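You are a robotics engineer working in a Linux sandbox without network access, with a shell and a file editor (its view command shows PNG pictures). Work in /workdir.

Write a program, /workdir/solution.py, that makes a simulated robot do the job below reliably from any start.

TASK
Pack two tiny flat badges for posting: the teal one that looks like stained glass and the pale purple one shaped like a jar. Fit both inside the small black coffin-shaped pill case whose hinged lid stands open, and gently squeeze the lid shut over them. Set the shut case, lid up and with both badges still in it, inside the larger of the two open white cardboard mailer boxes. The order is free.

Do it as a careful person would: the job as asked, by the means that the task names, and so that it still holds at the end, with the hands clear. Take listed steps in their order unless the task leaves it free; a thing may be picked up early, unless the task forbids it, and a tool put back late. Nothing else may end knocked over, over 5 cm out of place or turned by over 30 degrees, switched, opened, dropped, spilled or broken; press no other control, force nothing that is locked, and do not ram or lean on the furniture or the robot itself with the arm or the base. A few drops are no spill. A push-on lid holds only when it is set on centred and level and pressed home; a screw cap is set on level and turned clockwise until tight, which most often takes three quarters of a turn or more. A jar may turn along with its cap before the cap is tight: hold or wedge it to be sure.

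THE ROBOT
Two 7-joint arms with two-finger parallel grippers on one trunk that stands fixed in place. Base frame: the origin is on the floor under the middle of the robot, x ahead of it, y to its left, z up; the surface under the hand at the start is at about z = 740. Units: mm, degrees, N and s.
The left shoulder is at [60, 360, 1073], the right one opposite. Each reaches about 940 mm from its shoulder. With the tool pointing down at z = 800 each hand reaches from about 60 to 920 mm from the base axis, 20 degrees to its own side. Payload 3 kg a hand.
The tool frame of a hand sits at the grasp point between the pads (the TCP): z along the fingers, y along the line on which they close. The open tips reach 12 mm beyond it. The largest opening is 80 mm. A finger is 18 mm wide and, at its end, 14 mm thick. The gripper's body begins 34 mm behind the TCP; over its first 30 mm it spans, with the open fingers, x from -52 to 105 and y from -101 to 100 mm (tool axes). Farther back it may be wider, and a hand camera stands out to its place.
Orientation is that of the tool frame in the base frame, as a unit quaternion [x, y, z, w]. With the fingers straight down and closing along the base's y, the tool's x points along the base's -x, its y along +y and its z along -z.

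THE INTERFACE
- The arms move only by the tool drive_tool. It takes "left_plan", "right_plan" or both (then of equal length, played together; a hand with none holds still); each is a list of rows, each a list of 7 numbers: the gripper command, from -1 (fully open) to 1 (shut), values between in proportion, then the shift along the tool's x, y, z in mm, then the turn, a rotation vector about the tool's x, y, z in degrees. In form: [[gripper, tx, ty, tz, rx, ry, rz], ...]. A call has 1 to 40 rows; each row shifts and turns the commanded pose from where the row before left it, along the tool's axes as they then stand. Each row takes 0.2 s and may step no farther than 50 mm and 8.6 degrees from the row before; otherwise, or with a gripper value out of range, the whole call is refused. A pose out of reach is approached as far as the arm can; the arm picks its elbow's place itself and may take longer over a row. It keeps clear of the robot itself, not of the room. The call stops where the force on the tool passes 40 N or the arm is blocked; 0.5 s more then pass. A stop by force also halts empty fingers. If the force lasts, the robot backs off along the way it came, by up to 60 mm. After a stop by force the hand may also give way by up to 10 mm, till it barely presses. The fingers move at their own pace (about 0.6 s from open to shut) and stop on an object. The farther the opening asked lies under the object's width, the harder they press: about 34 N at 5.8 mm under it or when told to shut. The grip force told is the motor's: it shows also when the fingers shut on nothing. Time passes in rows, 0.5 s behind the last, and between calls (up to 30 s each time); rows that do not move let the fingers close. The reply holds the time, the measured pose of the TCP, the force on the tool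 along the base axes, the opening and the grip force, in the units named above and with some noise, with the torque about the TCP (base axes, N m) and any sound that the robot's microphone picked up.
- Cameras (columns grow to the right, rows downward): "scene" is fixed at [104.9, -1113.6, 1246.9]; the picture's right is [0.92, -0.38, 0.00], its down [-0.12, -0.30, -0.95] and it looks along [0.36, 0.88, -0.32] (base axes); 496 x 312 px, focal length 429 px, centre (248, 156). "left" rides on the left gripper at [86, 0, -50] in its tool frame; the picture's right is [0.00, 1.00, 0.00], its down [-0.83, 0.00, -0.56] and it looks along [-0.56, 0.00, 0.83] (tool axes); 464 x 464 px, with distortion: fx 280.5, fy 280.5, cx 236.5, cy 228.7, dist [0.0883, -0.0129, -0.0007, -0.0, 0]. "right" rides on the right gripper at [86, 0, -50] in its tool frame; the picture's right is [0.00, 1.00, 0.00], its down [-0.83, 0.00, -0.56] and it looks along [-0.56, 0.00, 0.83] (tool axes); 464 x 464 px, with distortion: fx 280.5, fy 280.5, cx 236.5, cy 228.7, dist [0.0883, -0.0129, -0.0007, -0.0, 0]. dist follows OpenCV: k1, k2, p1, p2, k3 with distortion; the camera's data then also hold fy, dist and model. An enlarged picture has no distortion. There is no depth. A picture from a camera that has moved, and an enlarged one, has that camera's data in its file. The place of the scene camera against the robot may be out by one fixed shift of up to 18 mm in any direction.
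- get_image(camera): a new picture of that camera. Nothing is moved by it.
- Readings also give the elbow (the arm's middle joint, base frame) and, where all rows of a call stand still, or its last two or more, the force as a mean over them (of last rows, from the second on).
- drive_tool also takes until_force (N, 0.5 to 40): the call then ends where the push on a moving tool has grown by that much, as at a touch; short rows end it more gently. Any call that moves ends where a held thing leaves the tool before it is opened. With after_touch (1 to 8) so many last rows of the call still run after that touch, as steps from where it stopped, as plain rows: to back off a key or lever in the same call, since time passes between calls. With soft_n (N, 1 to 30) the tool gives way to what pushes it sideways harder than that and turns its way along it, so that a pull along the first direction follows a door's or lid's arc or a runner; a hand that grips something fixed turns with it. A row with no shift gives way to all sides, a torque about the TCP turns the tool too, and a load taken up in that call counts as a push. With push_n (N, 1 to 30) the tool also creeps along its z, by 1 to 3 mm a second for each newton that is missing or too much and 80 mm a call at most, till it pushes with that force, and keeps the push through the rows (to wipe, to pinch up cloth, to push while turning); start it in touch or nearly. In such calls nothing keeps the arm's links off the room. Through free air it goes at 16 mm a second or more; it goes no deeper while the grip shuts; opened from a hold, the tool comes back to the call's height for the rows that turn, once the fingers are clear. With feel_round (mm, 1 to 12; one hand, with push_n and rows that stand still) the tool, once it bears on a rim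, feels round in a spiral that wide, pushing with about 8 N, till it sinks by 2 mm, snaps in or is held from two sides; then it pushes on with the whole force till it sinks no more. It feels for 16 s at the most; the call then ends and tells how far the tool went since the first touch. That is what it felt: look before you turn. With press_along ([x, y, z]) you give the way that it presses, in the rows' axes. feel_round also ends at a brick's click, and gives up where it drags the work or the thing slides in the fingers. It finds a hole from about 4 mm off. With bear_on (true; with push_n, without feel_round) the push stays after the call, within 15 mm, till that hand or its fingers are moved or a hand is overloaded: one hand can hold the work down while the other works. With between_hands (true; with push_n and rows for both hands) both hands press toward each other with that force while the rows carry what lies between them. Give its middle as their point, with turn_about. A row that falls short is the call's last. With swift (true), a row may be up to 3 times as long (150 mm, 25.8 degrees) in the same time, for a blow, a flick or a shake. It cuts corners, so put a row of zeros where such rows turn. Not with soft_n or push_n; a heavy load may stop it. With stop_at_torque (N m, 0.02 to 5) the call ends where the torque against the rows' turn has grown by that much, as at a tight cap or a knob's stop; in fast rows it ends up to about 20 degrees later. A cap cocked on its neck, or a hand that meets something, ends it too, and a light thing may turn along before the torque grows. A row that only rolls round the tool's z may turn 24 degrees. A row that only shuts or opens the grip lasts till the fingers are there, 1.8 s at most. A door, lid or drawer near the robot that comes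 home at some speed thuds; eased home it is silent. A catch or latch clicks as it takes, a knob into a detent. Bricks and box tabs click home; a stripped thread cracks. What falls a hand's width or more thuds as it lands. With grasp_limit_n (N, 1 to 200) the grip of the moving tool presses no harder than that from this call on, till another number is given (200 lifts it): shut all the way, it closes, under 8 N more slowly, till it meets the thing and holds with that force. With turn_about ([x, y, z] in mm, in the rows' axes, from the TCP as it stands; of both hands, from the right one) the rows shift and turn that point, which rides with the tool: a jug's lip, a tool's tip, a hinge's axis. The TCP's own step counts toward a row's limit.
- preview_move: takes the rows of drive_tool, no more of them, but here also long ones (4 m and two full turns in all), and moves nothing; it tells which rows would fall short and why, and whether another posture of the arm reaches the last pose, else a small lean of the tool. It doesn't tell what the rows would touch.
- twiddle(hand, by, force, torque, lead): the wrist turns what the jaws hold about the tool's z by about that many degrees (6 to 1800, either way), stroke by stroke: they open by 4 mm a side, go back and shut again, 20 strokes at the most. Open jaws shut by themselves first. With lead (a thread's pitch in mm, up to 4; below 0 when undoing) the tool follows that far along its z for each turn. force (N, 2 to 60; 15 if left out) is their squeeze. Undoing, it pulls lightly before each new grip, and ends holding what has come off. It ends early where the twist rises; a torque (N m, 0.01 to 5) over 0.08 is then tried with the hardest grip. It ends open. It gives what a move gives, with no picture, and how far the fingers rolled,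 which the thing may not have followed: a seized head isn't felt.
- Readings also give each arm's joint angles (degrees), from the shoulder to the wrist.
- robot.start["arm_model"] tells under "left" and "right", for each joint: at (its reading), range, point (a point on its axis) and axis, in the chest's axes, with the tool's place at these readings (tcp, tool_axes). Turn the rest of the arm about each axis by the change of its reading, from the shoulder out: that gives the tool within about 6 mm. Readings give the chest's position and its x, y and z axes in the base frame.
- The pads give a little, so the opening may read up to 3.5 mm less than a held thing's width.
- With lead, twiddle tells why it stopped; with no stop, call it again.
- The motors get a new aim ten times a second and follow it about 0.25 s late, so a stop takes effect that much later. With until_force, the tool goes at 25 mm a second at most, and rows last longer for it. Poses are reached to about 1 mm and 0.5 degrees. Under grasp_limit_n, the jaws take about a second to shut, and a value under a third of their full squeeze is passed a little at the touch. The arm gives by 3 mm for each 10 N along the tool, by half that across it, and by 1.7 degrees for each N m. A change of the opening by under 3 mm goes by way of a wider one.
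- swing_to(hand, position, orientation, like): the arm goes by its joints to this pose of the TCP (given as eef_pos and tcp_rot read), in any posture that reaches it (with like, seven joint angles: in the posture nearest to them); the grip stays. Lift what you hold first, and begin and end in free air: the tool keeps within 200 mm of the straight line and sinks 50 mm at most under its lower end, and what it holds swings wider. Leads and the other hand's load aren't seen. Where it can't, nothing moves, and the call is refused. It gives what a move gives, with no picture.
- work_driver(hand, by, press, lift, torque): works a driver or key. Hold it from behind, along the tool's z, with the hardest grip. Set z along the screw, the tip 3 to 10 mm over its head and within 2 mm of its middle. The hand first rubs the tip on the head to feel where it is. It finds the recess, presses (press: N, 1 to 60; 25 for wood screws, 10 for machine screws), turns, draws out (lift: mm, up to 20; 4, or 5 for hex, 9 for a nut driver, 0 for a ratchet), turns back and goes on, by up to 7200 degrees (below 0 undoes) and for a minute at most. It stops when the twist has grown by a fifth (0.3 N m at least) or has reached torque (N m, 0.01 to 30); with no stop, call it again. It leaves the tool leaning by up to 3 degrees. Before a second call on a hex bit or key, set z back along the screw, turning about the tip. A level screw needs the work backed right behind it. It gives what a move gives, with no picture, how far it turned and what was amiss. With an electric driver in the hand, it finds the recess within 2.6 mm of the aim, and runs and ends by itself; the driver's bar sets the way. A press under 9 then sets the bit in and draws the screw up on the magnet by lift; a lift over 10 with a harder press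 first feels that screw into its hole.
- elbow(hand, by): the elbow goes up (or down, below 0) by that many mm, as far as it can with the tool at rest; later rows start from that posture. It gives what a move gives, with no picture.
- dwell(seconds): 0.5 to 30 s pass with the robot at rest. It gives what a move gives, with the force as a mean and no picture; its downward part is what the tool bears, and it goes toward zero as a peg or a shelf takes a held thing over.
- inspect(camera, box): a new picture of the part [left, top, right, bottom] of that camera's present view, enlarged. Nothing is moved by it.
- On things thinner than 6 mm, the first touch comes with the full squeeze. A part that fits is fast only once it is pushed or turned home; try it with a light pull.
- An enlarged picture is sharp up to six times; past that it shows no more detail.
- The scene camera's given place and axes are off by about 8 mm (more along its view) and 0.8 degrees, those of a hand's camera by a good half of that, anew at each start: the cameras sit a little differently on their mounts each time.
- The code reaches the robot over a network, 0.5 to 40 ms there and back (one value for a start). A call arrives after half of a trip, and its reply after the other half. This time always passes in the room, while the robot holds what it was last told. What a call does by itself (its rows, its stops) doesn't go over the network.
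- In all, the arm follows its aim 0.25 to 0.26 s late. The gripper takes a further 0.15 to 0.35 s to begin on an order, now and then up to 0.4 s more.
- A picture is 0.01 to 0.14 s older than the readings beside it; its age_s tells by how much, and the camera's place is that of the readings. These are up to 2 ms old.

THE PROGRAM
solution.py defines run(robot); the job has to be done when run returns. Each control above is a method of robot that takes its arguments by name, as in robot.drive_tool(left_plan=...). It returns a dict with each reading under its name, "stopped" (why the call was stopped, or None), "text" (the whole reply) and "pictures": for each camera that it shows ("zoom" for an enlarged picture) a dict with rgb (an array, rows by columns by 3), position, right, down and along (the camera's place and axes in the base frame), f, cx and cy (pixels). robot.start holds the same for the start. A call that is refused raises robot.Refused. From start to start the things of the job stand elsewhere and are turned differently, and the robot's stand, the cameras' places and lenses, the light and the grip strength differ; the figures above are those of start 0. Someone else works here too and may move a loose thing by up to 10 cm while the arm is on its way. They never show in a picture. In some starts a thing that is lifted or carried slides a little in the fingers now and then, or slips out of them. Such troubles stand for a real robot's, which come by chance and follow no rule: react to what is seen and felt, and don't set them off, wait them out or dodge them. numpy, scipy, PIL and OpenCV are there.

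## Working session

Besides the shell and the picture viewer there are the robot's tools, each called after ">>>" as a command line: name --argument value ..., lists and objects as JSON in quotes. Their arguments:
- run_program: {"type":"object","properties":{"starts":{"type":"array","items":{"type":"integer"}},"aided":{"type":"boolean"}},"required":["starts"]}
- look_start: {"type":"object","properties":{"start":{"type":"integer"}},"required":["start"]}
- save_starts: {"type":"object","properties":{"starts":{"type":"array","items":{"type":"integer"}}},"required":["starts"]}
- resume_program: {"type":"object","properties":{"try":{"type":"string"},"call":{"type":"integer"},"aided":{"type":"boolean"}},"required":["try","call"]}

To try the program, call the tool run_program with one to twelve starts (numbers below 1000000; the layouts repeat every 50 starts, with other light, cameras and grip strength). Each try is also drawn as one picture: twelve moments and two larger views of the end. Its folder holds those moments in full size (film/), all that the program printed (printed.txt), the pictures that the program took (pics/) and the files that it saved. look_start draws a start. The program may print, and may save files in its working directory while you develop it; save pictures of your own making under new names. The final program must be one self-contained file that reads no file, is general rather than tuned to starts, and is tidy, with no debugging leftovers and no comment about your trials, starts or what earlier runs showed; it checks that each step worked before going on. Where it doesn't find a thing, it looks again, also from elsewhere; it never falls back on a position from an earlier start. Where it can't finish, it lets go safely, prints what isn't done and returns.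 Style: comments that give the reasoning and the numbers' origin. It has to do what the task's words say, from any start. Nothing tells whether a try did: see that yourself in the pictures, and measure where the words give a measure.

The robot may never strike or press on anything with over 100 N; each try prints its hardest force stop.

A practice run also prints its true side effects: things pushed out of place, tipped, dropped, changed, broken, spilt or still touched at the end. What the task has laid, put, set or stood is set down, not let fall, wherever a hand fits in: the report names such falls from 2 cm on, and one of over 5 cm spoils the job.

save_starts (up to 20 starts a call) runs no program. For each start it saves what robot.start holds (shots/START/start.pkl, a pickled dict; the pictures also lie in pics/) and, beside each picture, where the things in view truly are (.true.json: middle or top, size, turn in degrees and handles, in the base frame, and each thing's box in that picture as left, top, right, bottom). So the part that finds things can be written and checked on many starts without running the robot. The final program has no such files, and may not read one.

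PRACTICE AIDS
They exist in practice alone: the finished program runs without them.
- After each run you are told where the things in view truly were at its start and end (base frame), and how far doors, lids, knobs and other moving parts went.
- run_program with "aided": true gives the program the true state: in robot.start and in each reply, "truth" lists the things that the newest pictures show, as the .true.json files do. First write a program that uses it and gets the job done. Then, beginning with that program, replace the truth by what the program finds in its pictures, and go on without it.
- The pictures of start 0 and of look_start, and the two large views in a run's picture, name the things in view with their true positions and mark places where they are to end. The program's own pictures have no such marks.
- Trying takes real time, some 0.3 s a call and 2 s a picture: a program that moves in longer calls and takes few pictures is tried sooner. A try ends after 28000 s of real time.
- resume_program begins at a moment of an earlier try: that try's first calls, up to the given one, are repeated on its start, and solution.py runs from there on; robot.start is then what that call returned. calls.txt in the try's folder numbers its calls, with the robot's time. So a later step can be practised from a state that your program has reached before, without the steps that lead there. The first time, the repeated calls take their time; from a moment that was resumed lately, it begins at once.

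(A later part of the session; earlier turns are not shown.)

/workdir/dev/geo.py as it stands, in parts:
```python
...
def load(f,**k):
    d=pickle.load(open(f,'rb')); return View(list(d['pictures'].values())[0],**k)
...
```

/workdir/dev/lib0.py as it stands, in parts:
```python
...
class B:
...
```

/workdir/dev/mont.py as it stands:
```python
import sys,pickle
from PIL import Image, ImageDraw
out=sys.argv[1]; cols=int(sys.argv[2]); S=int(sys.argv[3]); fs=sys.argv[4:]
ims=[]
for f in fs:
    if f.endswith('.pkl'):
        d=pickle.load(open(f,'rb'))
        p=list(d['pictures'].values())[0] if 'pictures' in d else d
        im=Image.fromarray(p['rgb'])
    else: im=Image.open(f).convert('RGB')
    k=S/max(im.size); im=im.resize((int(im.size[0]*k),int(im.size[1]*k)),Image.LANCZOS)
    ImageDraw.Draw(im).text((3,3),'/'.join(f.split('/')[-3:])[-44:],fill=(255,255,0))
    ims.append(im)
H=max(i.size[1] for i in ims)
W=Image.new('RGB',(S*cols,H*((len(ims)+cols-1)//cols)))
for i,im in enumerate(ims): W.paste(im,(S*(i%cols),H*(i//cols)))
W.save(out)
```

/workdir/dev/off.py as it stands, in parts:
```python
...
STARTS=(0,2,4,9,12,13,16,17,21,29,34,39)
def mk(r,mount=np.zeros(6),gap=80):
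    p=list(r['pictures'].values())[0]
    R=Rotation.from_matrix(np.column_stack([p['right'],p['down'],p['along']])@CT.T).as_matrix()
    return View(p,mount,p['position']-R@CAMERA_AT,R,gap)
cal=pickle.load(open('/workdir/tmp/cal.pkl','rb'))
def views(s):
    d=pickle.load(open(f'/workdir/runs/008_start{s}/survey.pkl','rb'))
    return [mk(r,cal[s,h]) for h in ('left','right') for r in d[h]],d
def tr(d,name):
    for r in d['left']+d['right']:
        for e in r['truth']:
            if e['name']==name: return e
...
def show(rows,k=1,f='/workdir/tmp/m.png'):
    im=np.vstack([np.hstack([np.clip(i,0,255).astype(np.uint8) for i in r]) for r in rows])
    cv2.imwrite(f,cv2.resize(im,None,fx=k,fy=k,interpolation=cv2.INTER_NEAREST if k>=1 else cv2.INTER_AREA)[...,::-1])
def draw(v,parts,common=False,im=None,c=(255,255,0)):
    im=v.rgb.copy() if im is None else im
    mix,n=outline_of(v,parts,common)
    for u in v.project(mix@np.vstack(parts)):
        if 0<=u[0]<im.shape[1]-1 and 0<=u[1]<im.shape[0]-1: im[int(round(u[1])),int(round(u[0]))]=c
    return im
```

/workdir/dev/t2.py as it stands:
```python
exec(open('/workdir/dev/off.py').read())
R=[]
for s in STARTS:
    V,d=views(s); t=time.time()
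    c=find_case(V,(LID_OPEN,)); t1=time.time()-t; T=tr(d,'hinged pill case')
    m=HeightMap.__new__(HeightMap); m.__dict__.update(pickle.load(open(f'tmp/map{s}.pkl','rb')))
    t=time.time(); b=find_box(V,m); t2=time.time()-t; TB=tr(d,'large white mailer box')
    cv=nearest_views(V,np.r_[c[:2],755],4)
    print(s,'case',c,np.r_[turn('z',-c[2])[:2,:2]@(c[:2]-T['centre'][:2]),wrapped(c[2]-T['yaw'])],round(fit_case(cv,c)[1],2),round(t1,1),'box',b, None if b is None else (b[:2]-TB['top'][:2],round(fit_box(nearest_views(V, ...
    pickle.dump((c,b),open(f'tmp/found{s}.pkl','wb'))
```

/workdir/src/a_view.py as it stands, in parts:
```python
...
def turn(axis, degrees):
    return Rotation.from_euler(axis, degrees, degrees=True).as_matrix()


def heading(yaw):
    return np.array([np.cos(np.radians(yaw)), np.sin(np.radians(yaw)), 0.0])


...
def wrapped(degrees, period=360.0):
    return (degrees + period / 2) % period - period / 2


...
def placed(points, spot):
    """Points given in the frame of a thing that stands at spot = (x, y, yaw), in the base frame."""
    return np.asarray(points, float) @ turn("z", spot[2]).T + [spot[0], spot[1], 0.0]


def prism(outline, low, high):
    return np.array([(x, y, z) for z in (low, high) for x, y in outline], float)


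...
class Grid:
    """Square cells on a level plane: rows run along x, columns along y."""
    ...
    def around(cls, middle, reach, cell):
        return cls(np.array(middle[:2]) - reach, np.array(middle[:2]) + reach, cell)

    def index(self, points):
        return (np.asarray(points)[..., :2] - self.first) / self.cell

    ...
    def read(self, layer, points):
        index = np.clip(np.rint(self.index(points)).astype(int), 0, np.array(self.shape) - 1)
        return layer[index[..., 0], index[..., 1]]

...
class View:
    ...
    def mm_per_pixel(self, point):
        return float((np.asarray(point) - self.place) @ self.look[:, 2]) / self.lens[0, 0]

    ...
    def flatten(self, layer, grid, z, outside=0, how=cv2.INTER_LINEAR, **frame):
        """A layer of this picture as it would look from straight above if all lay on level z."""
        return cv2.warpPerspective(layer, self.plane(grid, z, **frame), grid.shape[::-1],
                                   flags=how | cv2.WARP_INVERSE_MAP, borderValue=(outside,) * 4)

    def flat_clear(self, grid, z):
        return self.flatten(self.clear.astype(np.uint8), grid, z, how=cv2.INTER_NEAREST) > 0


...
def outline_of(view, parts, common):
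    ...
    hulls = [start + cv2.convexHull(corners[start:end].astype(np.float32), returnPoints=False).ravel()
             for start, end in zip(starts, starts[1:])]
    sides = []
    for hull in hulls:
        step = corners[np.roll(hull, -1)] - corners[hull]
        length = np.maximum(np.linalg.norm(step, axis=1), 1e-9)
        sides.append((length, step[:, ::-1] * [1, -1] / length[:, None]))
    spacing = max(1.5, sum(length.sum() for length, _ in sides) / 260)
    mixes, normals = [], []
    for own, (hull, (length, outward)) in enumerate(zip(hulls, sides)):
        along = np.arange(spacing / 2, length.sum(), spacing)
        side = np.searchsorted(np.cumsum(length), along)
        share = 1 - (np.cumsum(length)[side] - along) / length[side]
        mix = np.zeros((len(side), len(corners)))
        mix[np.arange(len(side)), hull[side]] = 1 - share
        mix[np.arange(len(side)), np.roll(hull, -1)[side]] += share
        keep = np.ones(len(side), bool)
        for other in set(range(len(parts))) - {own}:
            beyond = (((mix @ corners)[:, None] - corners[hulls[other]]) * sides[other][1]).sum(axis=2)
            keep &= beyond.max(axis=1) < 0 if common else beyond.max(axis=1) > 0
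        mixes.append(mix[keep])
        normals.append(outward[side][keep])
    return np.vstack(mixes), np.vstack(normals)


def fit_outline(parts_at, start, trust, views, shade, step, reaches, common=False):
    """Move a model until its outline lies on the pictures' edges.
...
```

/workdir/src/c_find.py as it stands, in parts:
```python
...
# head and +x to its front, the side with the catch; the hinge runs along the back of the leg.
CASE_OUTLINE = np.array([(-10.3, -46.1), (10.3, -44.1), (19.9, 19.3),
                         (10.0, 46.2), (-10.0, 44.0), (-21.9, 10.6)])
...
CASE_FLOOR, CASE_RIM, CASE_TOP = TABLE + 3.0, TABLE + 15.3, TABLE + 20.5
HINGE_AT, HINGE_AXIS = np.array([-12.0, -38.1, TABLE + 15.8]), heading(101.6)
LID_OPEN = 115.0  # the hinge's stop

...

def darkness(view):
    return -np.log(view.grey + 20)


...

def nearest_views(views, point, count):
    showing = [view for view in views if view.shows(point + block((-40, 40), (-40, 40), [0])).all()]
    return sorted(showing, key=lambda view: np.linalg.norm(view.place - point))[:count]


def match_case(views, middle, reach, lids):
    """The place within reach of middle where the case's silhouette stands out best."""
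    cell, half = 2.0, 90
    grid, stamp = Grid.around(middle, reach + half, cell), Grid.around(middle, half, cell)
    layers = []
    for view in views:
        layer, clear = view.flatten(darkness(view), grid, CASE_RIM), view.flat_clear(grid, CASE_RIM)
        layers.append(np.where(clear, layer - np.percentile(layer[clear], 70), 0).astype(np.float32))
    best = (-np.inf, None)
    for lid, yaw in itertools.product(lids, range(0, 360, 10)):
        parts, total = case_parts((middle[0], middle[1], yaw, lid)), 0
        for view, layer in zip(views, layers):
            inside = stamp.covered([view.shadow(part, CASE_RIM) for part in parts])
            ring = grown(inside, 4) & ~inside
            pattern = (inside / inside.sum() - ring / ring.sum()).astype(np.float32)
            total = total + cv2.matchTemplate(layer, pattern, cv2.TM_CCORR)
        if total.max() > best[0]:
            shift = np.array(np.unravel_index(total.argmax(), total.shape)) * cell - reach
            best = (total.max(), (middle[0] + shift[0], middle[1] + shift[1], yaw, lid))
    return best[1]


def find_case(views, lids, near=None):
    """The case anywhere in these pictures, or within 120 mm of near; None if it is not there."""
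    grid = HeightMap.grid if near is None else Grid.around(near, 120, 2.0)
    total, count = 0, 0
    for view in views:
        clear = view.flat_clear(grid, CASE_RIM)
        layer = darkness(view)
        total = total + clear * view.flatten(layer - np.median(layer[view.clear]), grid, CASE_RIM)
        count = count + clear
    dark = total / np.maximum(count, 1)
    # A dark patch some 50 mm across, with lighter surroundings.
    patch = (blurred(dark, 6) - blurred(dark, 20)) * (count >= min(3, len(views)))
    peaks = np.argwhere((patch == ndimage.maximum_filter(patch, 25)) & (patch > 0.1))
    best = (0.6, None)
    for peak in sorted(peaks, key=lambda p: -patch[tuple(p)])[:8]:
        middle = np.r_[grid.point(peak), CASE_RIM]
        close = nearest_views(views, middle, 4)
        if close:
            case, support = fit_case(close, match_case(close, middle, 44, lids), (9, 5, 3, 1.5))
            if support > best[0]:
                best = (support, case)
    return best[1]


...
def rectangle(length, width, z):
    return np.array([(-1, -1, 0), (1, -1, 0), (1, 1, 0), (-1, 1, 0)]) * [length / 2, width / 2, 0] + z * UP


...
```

View /workdir/tmp/m.png

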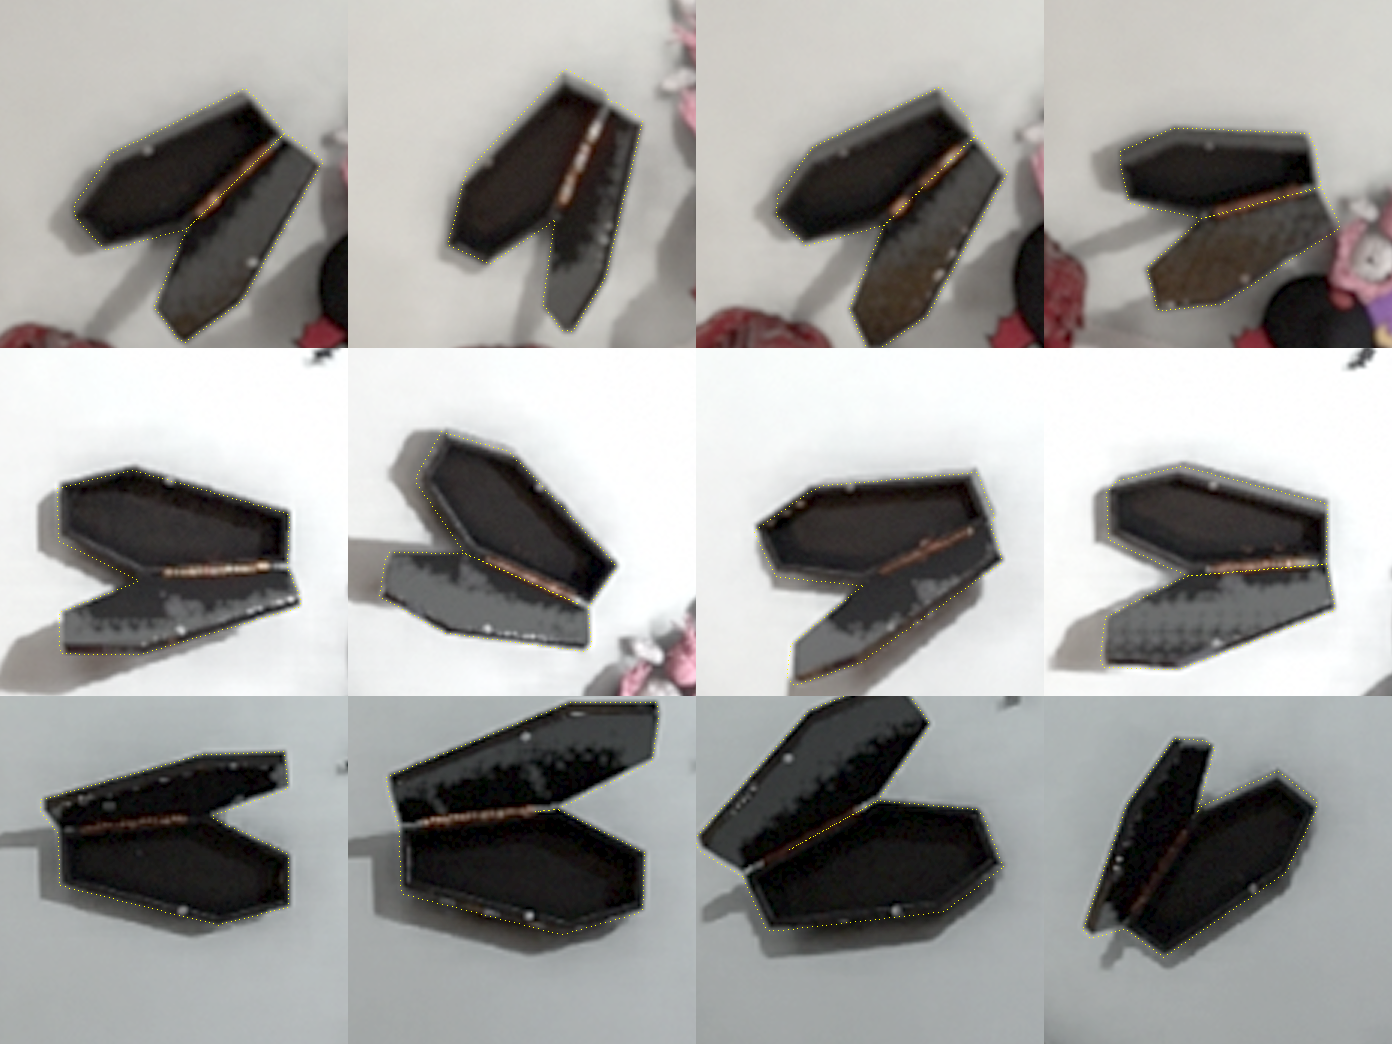

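```bash
cd /workdir && python3 - <<'E'
s=open('src/a_view.py').read()
s=s.replace("""            keep &= beyond.max(axis=1) < 0 if common else beyond.max(axis=1) > 0
""","""            keep &= beyond.max(axis=1) < 0 if common else beyond.max(axis=1) > slit
""")
s=s.replace("""    mixes, normals = [], []
    for own""","""    slit = 3 / view.mm_per_pixel(parts[0].mean(axis=0))  # narrower gaps between parts don't show
    mixes, normals = [], []
    for own""")
open('src/a_view.py','w').write(s)
E
cat > dev/t4.py <<'E'
exec(open('/workdir/dev/off.py').read())
D={}
for s in STARTS:
    V,d=views(s); T=tr(d,'hinged pill case'); p=np.r_[T['centre'][:2],755]
    D[s]=(nearest_views(V,p,4),p,T)
def ref(v,p):
    g=Grid.around(p,75,3); return np.percentile(v.flatten(v.grey,g,750)[v.flat_clear(g,750)],75)
for name,f,st in (('log',lambda g,r:-np.log(g+20),.26),('lin',lambda g,r:-g/r,.1),('l.5',lambda g,r:-np.log(g+.5*r),.1),('l1',lambda g,r:-np.log(g+r),.07),('clip',lambda g,r:-np.log(np.maximum(g,.2*r)+.3*r),.1)):
    E=[]
    for s,(cv,p,T) in D.items():
        c,sup=fit_outline(case_parts,(p[0]+2,p[1]-2,T['yaw']-7+3,115),(8,8,8,4),cv,lambda v:f(v.grey,ref(v,p)),st,(6,3,1.5))
        E.append(np.r_[turn('z',-c[2])[:2,:2]@(c[:2]-T['centre'][:2]),wrapped(c[2]-T['yaw']),c[3],sup])
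    E=np.array(E); print(name,E.mean(0),E.std(0),E[:,4].min())
print(E)
E
python3 dev/t4.py
```

```text
log [ -1.37  -0.47  -6.59 114.6    0.77] [0.79 0.87 0.38 1.36 0.08] 0.6888454011741683
lin [ -0.87  -0.25  -6.65 116.08   0.83] [0.4  0.58 0.35 0.63 0.08] 0.6635514018691588
l.5 [ -1.04  -0.37  -6.6  115.42   0.81] [0.56 0.71 0.38 0.97 0.07] 0.7084148727984344
l1 [ -0.97  -0.32  -6.63 115.67   0.82] [0.49 0.66 0.35 0.77 0.07] 0.6952380952380952
clip [ -0.77  -0.18  -6.66 116.38   0.8 ] [0.35 0.57 0.37 0.61 0.06] 0.7291666666666666
[[ -0.41  -0.03  -6.24 116.16   0.73]
 [ -1.11  -0.06  -6.45 115.21   0.76]
 [ -0.4    0.57  -6.84 116.69   0.78]
 [ -0.49   0.64  -7.46 116.91   0.74]
 [ -0.91  -0.06  -6.23 116.09   0.89]
 [ -1.36  -1.54  -6.41 115.88   0.73]
 [ -1.23  -0.01  -6.28 115.84   0.9 ]
 [ -0.33   0.13  -6.43 116.89   0.75]
 [ -1.16  -0.72  -7.02 116.62   0.8 ]
 [ -0.54  -0.11  -7.03 116.99   0.86]
 [ -0.77  -0.24  -6.89 117.43   0.75]
 [ -0.53  -0.74  -6.65 115.88   0.87]]
```

```bash
cd /workdir && cat > dev/t5.py <<'E'
exec(open('/workdir/dev/off.py').read())
import copy
D={}
for s in STARTS:
    V,d=views(s); T=tr(d,'hinged pill case'); p=np.r_[T['centre'][:2],755]
    D[s]=[nearest_views(V,p,6),np.array([p[0],p[1],T['yaw']-6.6]),115]
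m1=np.array([2.65,-3.12,-10.99,-0.39,0.06,-0.11])
L=lambda f,m=m1,gap=80: mk(pickle.load(open(f,'rb')),m,gap)
cl=[L(f'runs/005_start1/{n}.pkl') for n in ('c1z','c2z','c3z','c4z')]
c=find_case([L(f'runs/005_start1/c{n}.pkl') for n in range(5)],(115,)); print(c); D['c']=[cl,c[:3],115]
sh=[L('runs/007_start1/fz.pkl'),L('runs/007_start1/f.pkl')]
c=find_case(sh[1:],(0,),c); print(c); D['s']=[sh,c[:3],0]
def ref(v,p):
    g=Grid.around(p,75,3); return np.percentile(v.flatten(v.grey,g,750)[v.flat_clear(g,750)],75)
for k,(cv,p,l) in D.items():
    for v in cv: v.sh=-np.log(np.maximum(v.grey,.15*ref(v,p))+ref(v,p))
def parts(q,pose,l):
    O=q[:12].reshape(6,2); rim,top,hx,hz,hy=q[12:]
    at=np.array([hx,-38.1,hz]); sw=Rotation.from_rotvec(-l*heading(hy),degrees=True).as_matrix()
    return [placed(prism(O,740,rim),pose),placed((prism(O,rim+.2,top)-at)@sw.T+at,pose)]
q=np.r_[CASE_OUTLINE.ravel(),755.3,760.5,-12,755.8,101.6]
for it in range(3):
    W=[];S=[]
    for k,e in D.items():
        e[1],sup=fit_outline(lambda v:parts(q,v,e[2]),e[1],(8,8,8),e[0],lambda v:v.sh,.06,(4,2,1.5)); S.append(sup)
        if e[2]:
          for v in e[0]:
            w=copy.copy(v); R=turn('z',e[1][2]); w.place=R.T@(v.place-np.r_[e[1][:2],0]); w.look=R.T@v.look; W+= [w]*(3 if k=='c' else 1)
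    print(np.array(S))
    q,sup=fit_outline(lambda v:parts(v,(0,0,0),115),q,[.1]*17,W,lambda v:v.sh,.06,(2,1.5)); print(q,sup)
show([[draw(v,parts(q,D['c'][1],115)) for v in cl[:3]],[draw(cl[3],parts(q,D['c'][1],115))]+[draw(v,parts(q,D['s'][1],0)) for v in sh]])
E
python3 dev/t5.py
```

```text
[540.29  57.88  -1.88 115.27]
NoneTraceback (most recent call last):
  File "/workdir/dev/t5.py", line 12, in <module>
    c=find_case(sh[1:],(0,),c); print(c); D['s']=[sh,c[:3],0]
                                                     ~^^^^
TypeError: 'NoneType' object is not subscriptable
```

View /workdir/tmp/m.png

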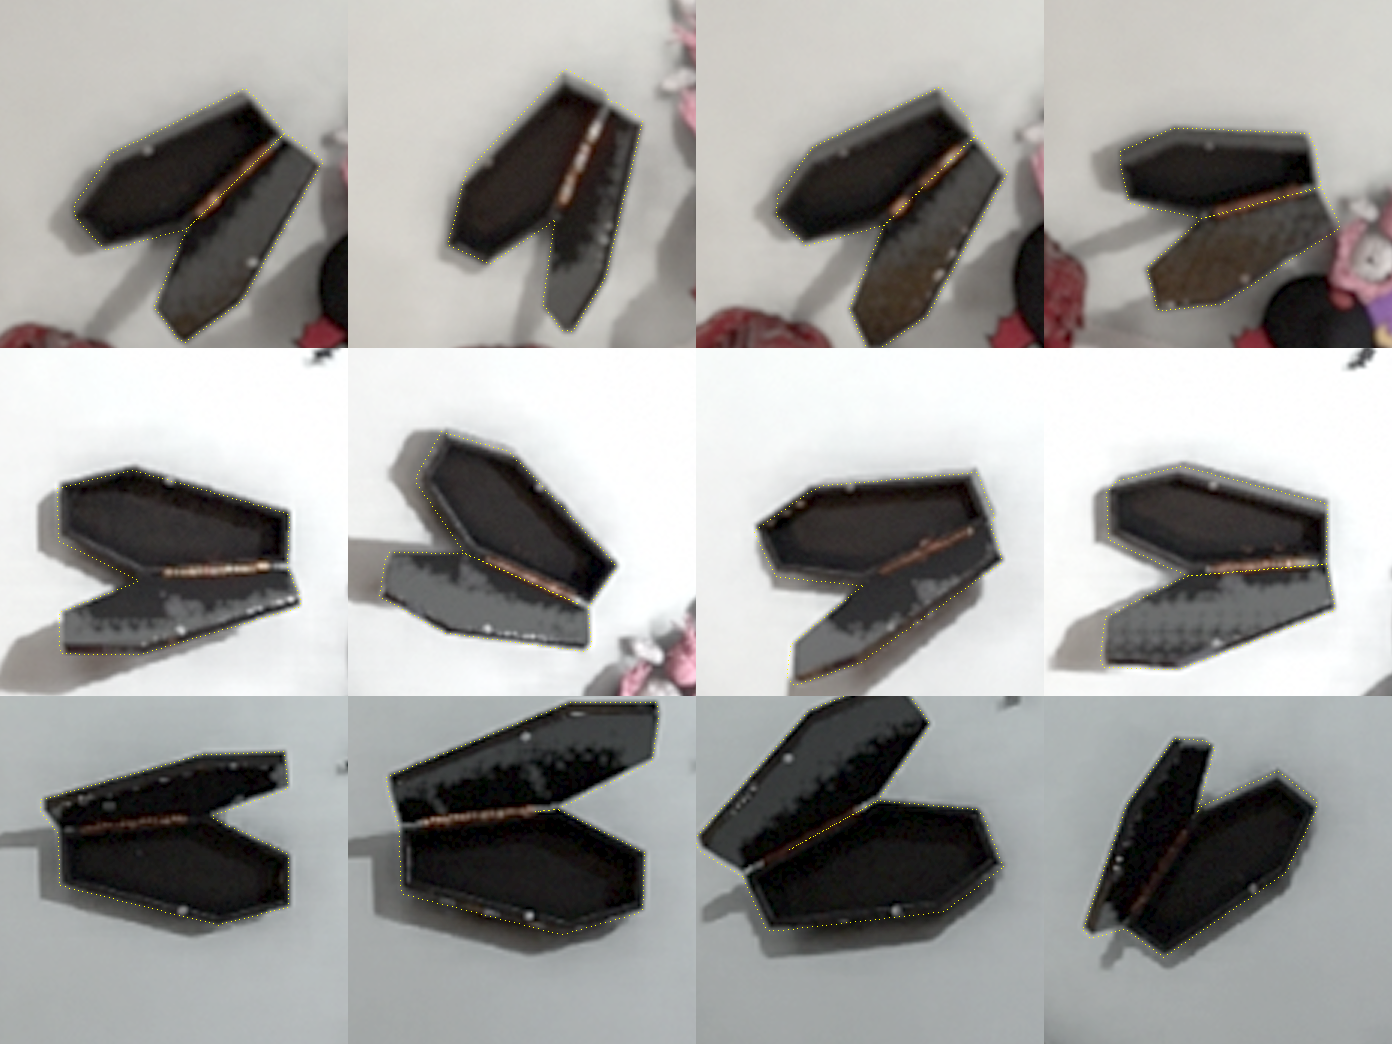

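```bash
cd /workdir && python3 - <<'E'
s=open('src/a_view.py').read()
old=s[s.index("        for other in set(range(len(parts))) - {own}:"):s.index("        mixes.append(mix[keep])")]
new="""        for other, out in itertools.product(set(range(len(parts))) - {own}, (0, 0 if common else slit)):
            probes = mix @ corners + out * outward[side]
            beyond = ((probes[:, None] - corners[hulls[other]]) * sides[other][1]).sum(axis=2)
            keep &= (beyond.max(axis=1) < 0) == common
"""
s=s.replace(old,new)
open('src/a_view.py','w').write(s)
E
rm tmp/m.png; python3 dev/t5.py
```

```text
[540.52  58.01  -2.03 115.97]
NoneTraceback (most recent call last):
  File "/workdir/dev/t5.py", line 12, in <module>
    c=find_case(sh[1:],(0,),c); print(c); D['s']=[sh,c[:3],0]
                                                     ~^^^^
TypeError: 'NoneType' object is not subscriptable
```

```bash
cd /workdir && tail -n 30 runs/007_start1/solution.py | cut -c1-220; python3 dev/mont.py tmp/m.png 4 350 runs/007_start1/{a,b,c,d,e,f,fz}.pkl
```

```text
    def G(w): return 1-w/40
    def raw(rows,**k):
        b.last=r=robot.drive_tool(**{h+'_plan':rows},**k); st()
    t=T(robot.start,'hinged pill case'); c=np.array(t['centre'])
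    b.go(h,[c[0],c[1],900],down(t['yaw']+90+4.6)); r=b.pic(h,'a'); t=T(r,'hinged pill case')
    def spot(t,x,y,z):
        a=np.radians(t['yaw']-7); return np.array([t['centre'][0]+x*np.cos(a)-y*np.sin(a),t['centre'][1]+x*np.sin(a)+y*np.cos(a),z])
    yaw=t['yaw']-7+5
    a=np.radians(yaw); n=np.array([np.cos(a),np.sin(a),0]); Z=np.array([0,0,1.])
    F=spot(t,19.9,15,740)   # front wall, on the table
    def tool(phi,w,out,z):
        # inner edge of the front finger's tip at 'out' before the wall, z above the table
        ph=np.radians(phi); u=-n*np.cos(ph)+Z*np.sin(ph); up=n*np.sin(ph)+Z*np.cos(ph)
        R=np.array([np.cross(u,-up),u,-up]).T
        return F+n*out+Z*z+u*w/2+up*12.3,R
    p,R=tool(25,80,2,8)
    b.go(h,p+Z*70,R); b.go(h,p+Z*25,R,step=15); b.go(h,p,R,step=5); st(); b.pic(h,'b'); b.pic('scene','s')
    for w in (72,65,58,52):
        p,R=tool(25,w,0,8); b.go(h,p,R,G(w),step=2,grasp_limit_n=12); st(w)
    b.pic(h,'c')
    p,R=tool(25,75,1,8); b.go(h,p,R,G(75),step=3); st('reopen'); b.last=robot.dwell(seconds=2); st()
    for w in (65,58,52,48,45):
        p,R=tool(25,w,0,8); b.go(h,p,R,G(w),step=2); st(w)
    b.pic(h,'d')
    p,R=tool(25,75,1,8); b.go(h,p,R,G(75),step=3); st('reopen'); b.last=robot.dwell(seconds=2); st()
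    for w in (65,58,52,48,44,40,36,32):
        p,R=tool(25,w,0,8); b.go(h,p,R,G(w),step=2); st(w)
    b.pic(h,'e')
    p,R=tool(25,75,1,8); b.go(h,p,R,G(75),step=3); st('reopen'); b.last=robot.dwell(seconds=2); st()
    b.go(h,p+Z*70,R); zoom(b,h,'f',c,60); st()
```

View /workdir/tmp/m.png

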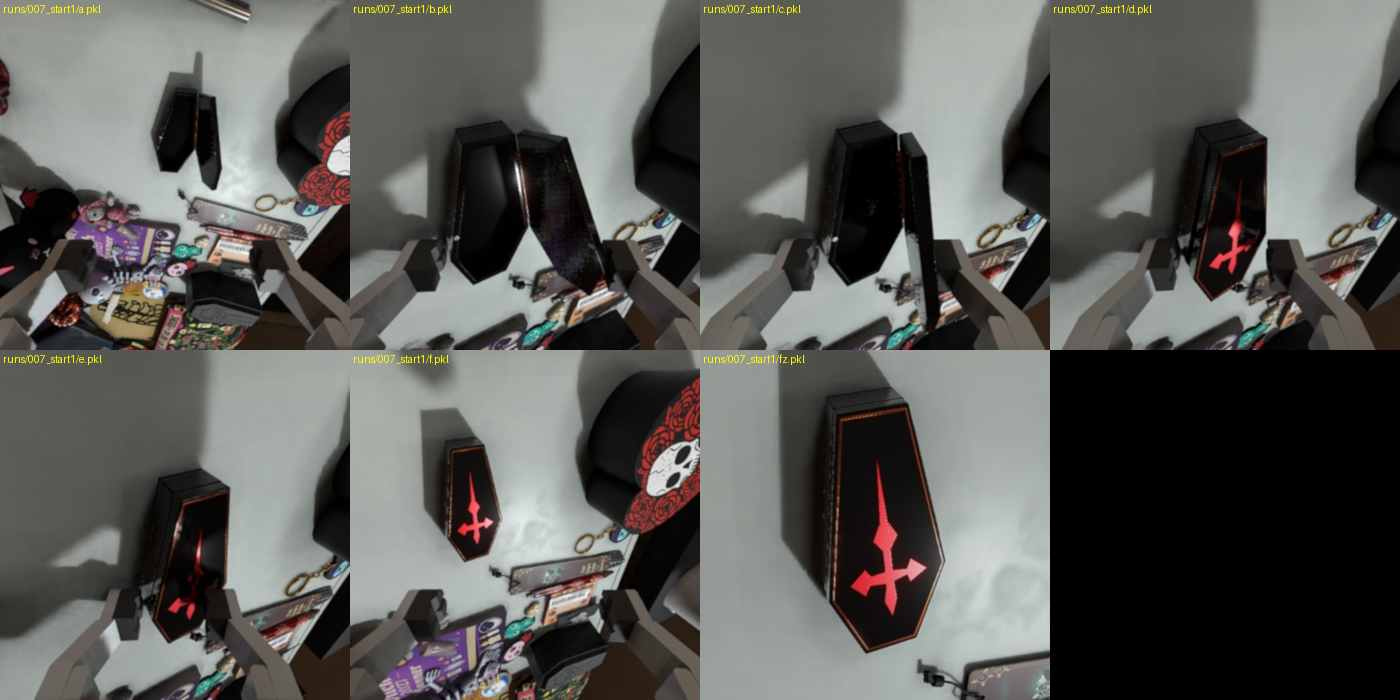

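```bash
cd /workdir && python3 - <<'E'
s=open('src/c_find.py').read()
old=s[s.index("def darkness(view):"):s.index("def nearest_views")]
new='''def darkness(view, point):
    """0 for the table's grey round point, 1 for black. The case's glossy walls mirror the table
    at a third of its brightness; on this scale they count as mostly dark."""
    grid = Grid.around(point, 75, 3.0)
    near = view.flatten(view.grey, grid, TABLE)[view.flat_clear(grid, TABLE)]
    table = max(np.percentile(near if len(near) > 100 else view.grey, 75), 20)
    return (np.log(2 / (np.maximum(view.grey / table, 0.15) + 1)) / np.log(2 / 1.15)).astype(np.float32)


def fit_case(views, guess, reaches=(6, 3, 1.5)):
    """The case's place from its black outline, and the share of it that the pictures bear out."""
    return fit_outline(case_parts, guess, (8, 8, 8, 4), views, lambda view: darkness(view, guess),
                       0.1, reaches)


'''
s=s.replace(old,new)
old=s[s.index("    layers = []\n    for view in views:\n        layer, clear"):s.index("    best = (-np.inf, None)")]
new="""    layers = [view.flatten(darkness(view, middle) * view.clear, grid, CASE_RIM) for view in views]
"""
s=s.replace(old,new)
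s=s.replace("        layer = darkness(view)\n","        layer = -np.log(view.grey + 20)\n")
open('src/c_find.py','w').write(s)
E
python3 dev/t5.py
```

```text
[540.52  58.05  -1.99 116.72]
[539.73  56.39  -1.58   0.7 ]
[0.75 0.83 0.78 0.88 0.9  0.78 0.92 0.8  0.85 0.83 0.76 0.94 0.71 0.6 ]
[-10.15 -45.88  10.69 -43.27  20.58  19.28  10.57  46.35  -9.23  44.1  -22.4    7.5  755.48 760.56 -11.57 755.16 101.56] 0.8455223370048573
[0.8  0.82 0.8  0.9  0.92 0.8  0.93 0.82 0.9  0.87 0.8  0.93 0.77 0.63]
[-10.19 -45.86  10.76 -43.25  20.66  19.26  10.62  46.37  -9.22  44.09 -22.46   7.37 755.36 760.44 -11.53 755.   101.58] 0.8461170685062496
[0.79 0.81 0.8  0.9  0.92 0.8  0.93 0.82 0.9  0.87 0.8  0.93 0.78 0.63]
[-10.22 -45.88  10.78 -43.25  20.68  19.25  10.64  46.38  -9.23  44.1  -22.5    7.26 755.3  760.38 -11.53 754.94 101.58] 0.846279975404796
```

View /workdir/tmp/m.png

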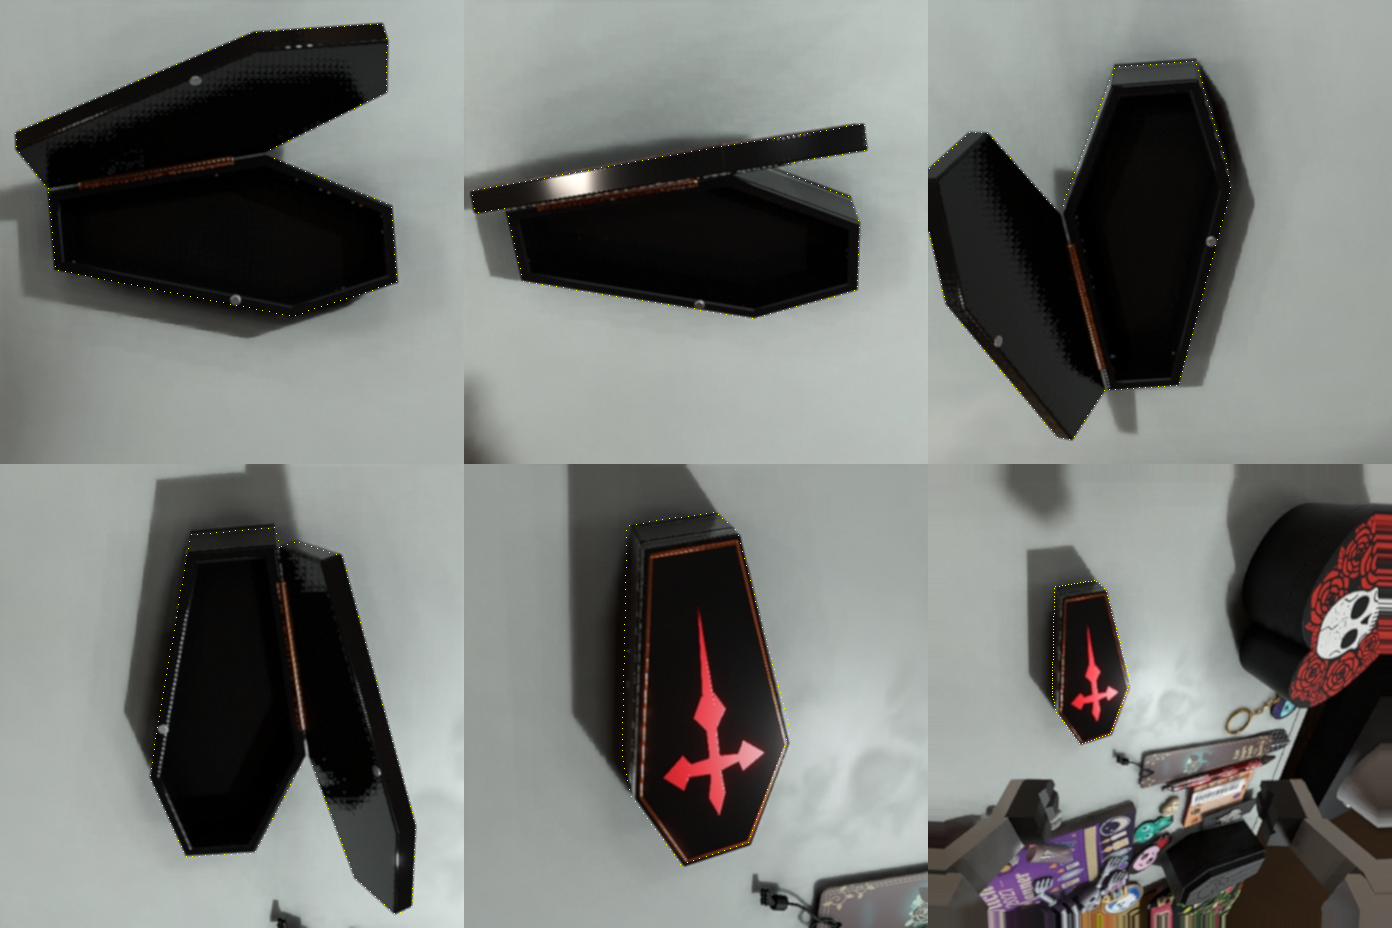

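```bash
cd /workdir && python3 - <<'E'
s=open('src/c_find.py').read()
old=s[s.index("CASE_OUTLINE = "):s.index("LID_OPEN")]
new='''CASE_OUTLINE = np.array([(-10.2, -45.9), (10.7, -43.4), (20.6, 19.3),
                         (10.6, 46.4), (-9.3, 44.1), (-22.2, 8.3)])
CASE_CAVITY = np.array([(-7.8, -43.1), (8.5, -41.2), (18.0, 19.1),
                        (8.9, 43.7), (-7.5, 41.8), (-19.6, 8.1)])
CASE_FLOOR, CASE_RIM, CASE_TOP = TABLE + 3.0, TABLE + 15.3, TABLE + 20.4
HINGE_AT, HINGE_AXIS = np.array([-11.5, -38.1, TABLE + 15.1]), heading(101.6)
'''
s=s.replace(old,new)
open('src/c_find.py','w').write(s)
E
cat > dev/t6.py <<'E'
exec(open('/workdir/dev/off.py').read())
R=[]
for s in STARTS:
    V,d=views(s); B=[mk(r,cal[s,'right']) for r in d['box']]; T=tr(d,'large white mailer box')
    Z=B[1::2]
    f=lambda q:[placed(rectangle(q[5],q[6],q[3]),q),placed(rectangle(q[7],q[8],q[4]),q)]
    q,sup=fit_outline(f,(T['top'][0],T['top'][1],48,762,828,156,102,156,102),(8,8,5,.3,.3,5,5,5,5),Z+nearest_views(V,np.r_[T['top'][:2],828],4),brownness,.15,(8,4,2,1.5),True)
    print(s,q[:2]-T['top'][:2],q[2:],sup)
    if s in (0,9): R.append([draw(v,f(q),True,c=(0,255,255)) for v in Z])
show(R)
E
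python3 dev/t6.py; python3 dev/t2.py | cut -c1-200
```

```text
0 [-0.07  0.53] [ 47.71 762.66 828.03 154.94 103.73 154.6  102.06] 0.9482758620689655
2 [ 0.34 -0.12] [ 47.81 762.07 835.26 155.45 103.69 156.93 106.9 ] 0.9906191369606003
4 [0.82 0.1 ] [ 47.77 761.86 825.55 155.51 103.64 155.46 103.34] 0.937007874015748
9 [0.53 0.8 ] [ 47.7  762.01 824.88 155.49 103.66 154.74 102.5 ] 0.9269662921348315
12 [0.37 0.48] [ 47.68 759.76 828.03 156.14 103.87 155.18 104.51] 0.9261363636363636
13 [1.09 0.71] [ 47.73 762.14 828.92 155.85 103.98 155.36 103.24] 0.9931350114416476
16 [ 0.9  -0.53] [ 47.85 762.33 830.3  155.03 103.19 155.13 104.82] 0.9724025974025974
17 [ 0.32 -0.31] [ 47.75 762.4  833.84 154.9  103.31 155.55 105.05] 0.992822966507177
21 [1.01 0.3 ] [ 47.74 762.14 830.88 155.27 103.6  155.28 103.87] 0.962671905697446
29 [0.52 0.01] [ 47.71 761.64 824.81 155.2  103.46 154.62 102.98] 0.997737556561086
34 [0.39 0.55] [ 47.73 762.35 821.82 154.96 103.14 154.11 100.16] 0.8558558558558559
39 [-0.37  1.06] [ 47.71 762.06 828.68 154.34 102.74 154.04 102.43] 0.9590643274853801
0 case [563.12 122.01  -5.24 115.28] [-0.88 -0.07 -6.24] 0.78 1.0 box [ 700.67 -160.14   47.67  762.77  827.55] (array([0.67, 0.86]), np.float64(0.88)) 1.1
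2 case [637.55  86.32 173.36 114.45] [-1.5  -0.5  -6.64] 0.78 1.1 box [ 750.47 -210.28   47.76  764.28  828.97] (array([0.47, 0.72]), np.float64(0.84)) 1.0
4 case [510.04 116.47   1.11 115.46] [-0.95  0.49 -6.89] 0.81 1.0 box [ 700.61 -160.44   47.56  763.12  827.96] (array([0.61, 0.56]), np.float64(0.98)) 1.0
9 case [570.29 125.32 263.03 114.82] [-1.34  0.13 -6.97] 0.87 0.9 box [ 751.1  -109.49   47.56  762.84  827.95] (array([1.1 , 1.51]), np.float64(0.87)) 1.1
12 case [724.88 144.09 214.88 115.14] [-1.35 -0.39 -6.12] 0.89 0.9 box [ 801.15 -160.09   47.73  759.36  827.16] (array([1.15, 0.91]), np.float64(0.99)) 1.0
13 case [743.69 105.17 340.85 114.36] [-1.91 -1.54 -6.15] 0.78 1.0 box [ 804.96 -160.79   47.74  757.76  817.8 ] (array([4.96, 0.21]), np.float64(1.0)) 1.0
16 case [556.04  69.29  86.68 114.72] [-1.71 -0.13 -6.32] 0.94 1.0 box [ 751.06 -160.9    47.81  763.07  829.37] (array([1.06, 0.1 ]), np.float64(0.88)) 1.0
17 case [719.05 150.05 353.53 115.26] [-0.95 -0.06 -6.47] 0.79 0.9 box [ 803.87 -161.91   47.77  757.71  819.88] (array([ 3.87, -0.91]), np.float64(0.99)) 1.1
21 case [543.03 153.09 333.92 115.34] [-1.81 -0.79 -7.08] 0.89 1.1 box [ 751.98 -110.07   47.61  762.47  828.64] (array([1.98, 0.93]), np.float64(0.94)) 1.1
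29 case [612.12 114.06 249.98 115.57] [-1.04 -0.25 -7.02] 0.89 0.9 box [ 700.34 -160.6    47.81  760.79  831.18] (array([0.34, 0.4 ]), np.float64(1.0)) 1.0
34 case [653.59  46.81 347.21 116.02] [-1.33 -0.49 -6.79] 0.81 1.0 box [ 751.15 -210.27   47.86  761.09  830.05] (array([1.15, 0.73]), np.float64(0.98)) 1.0
39 case [658.08  67.08  99.24 114.67] [-1.08 -0.92 -6.76] 0.93 1.1 box [ 800.85 -210.06   47.68  760.04  827.1 ] (array([0.85, 0.94]), np.float64(1.0)) 1.0
```

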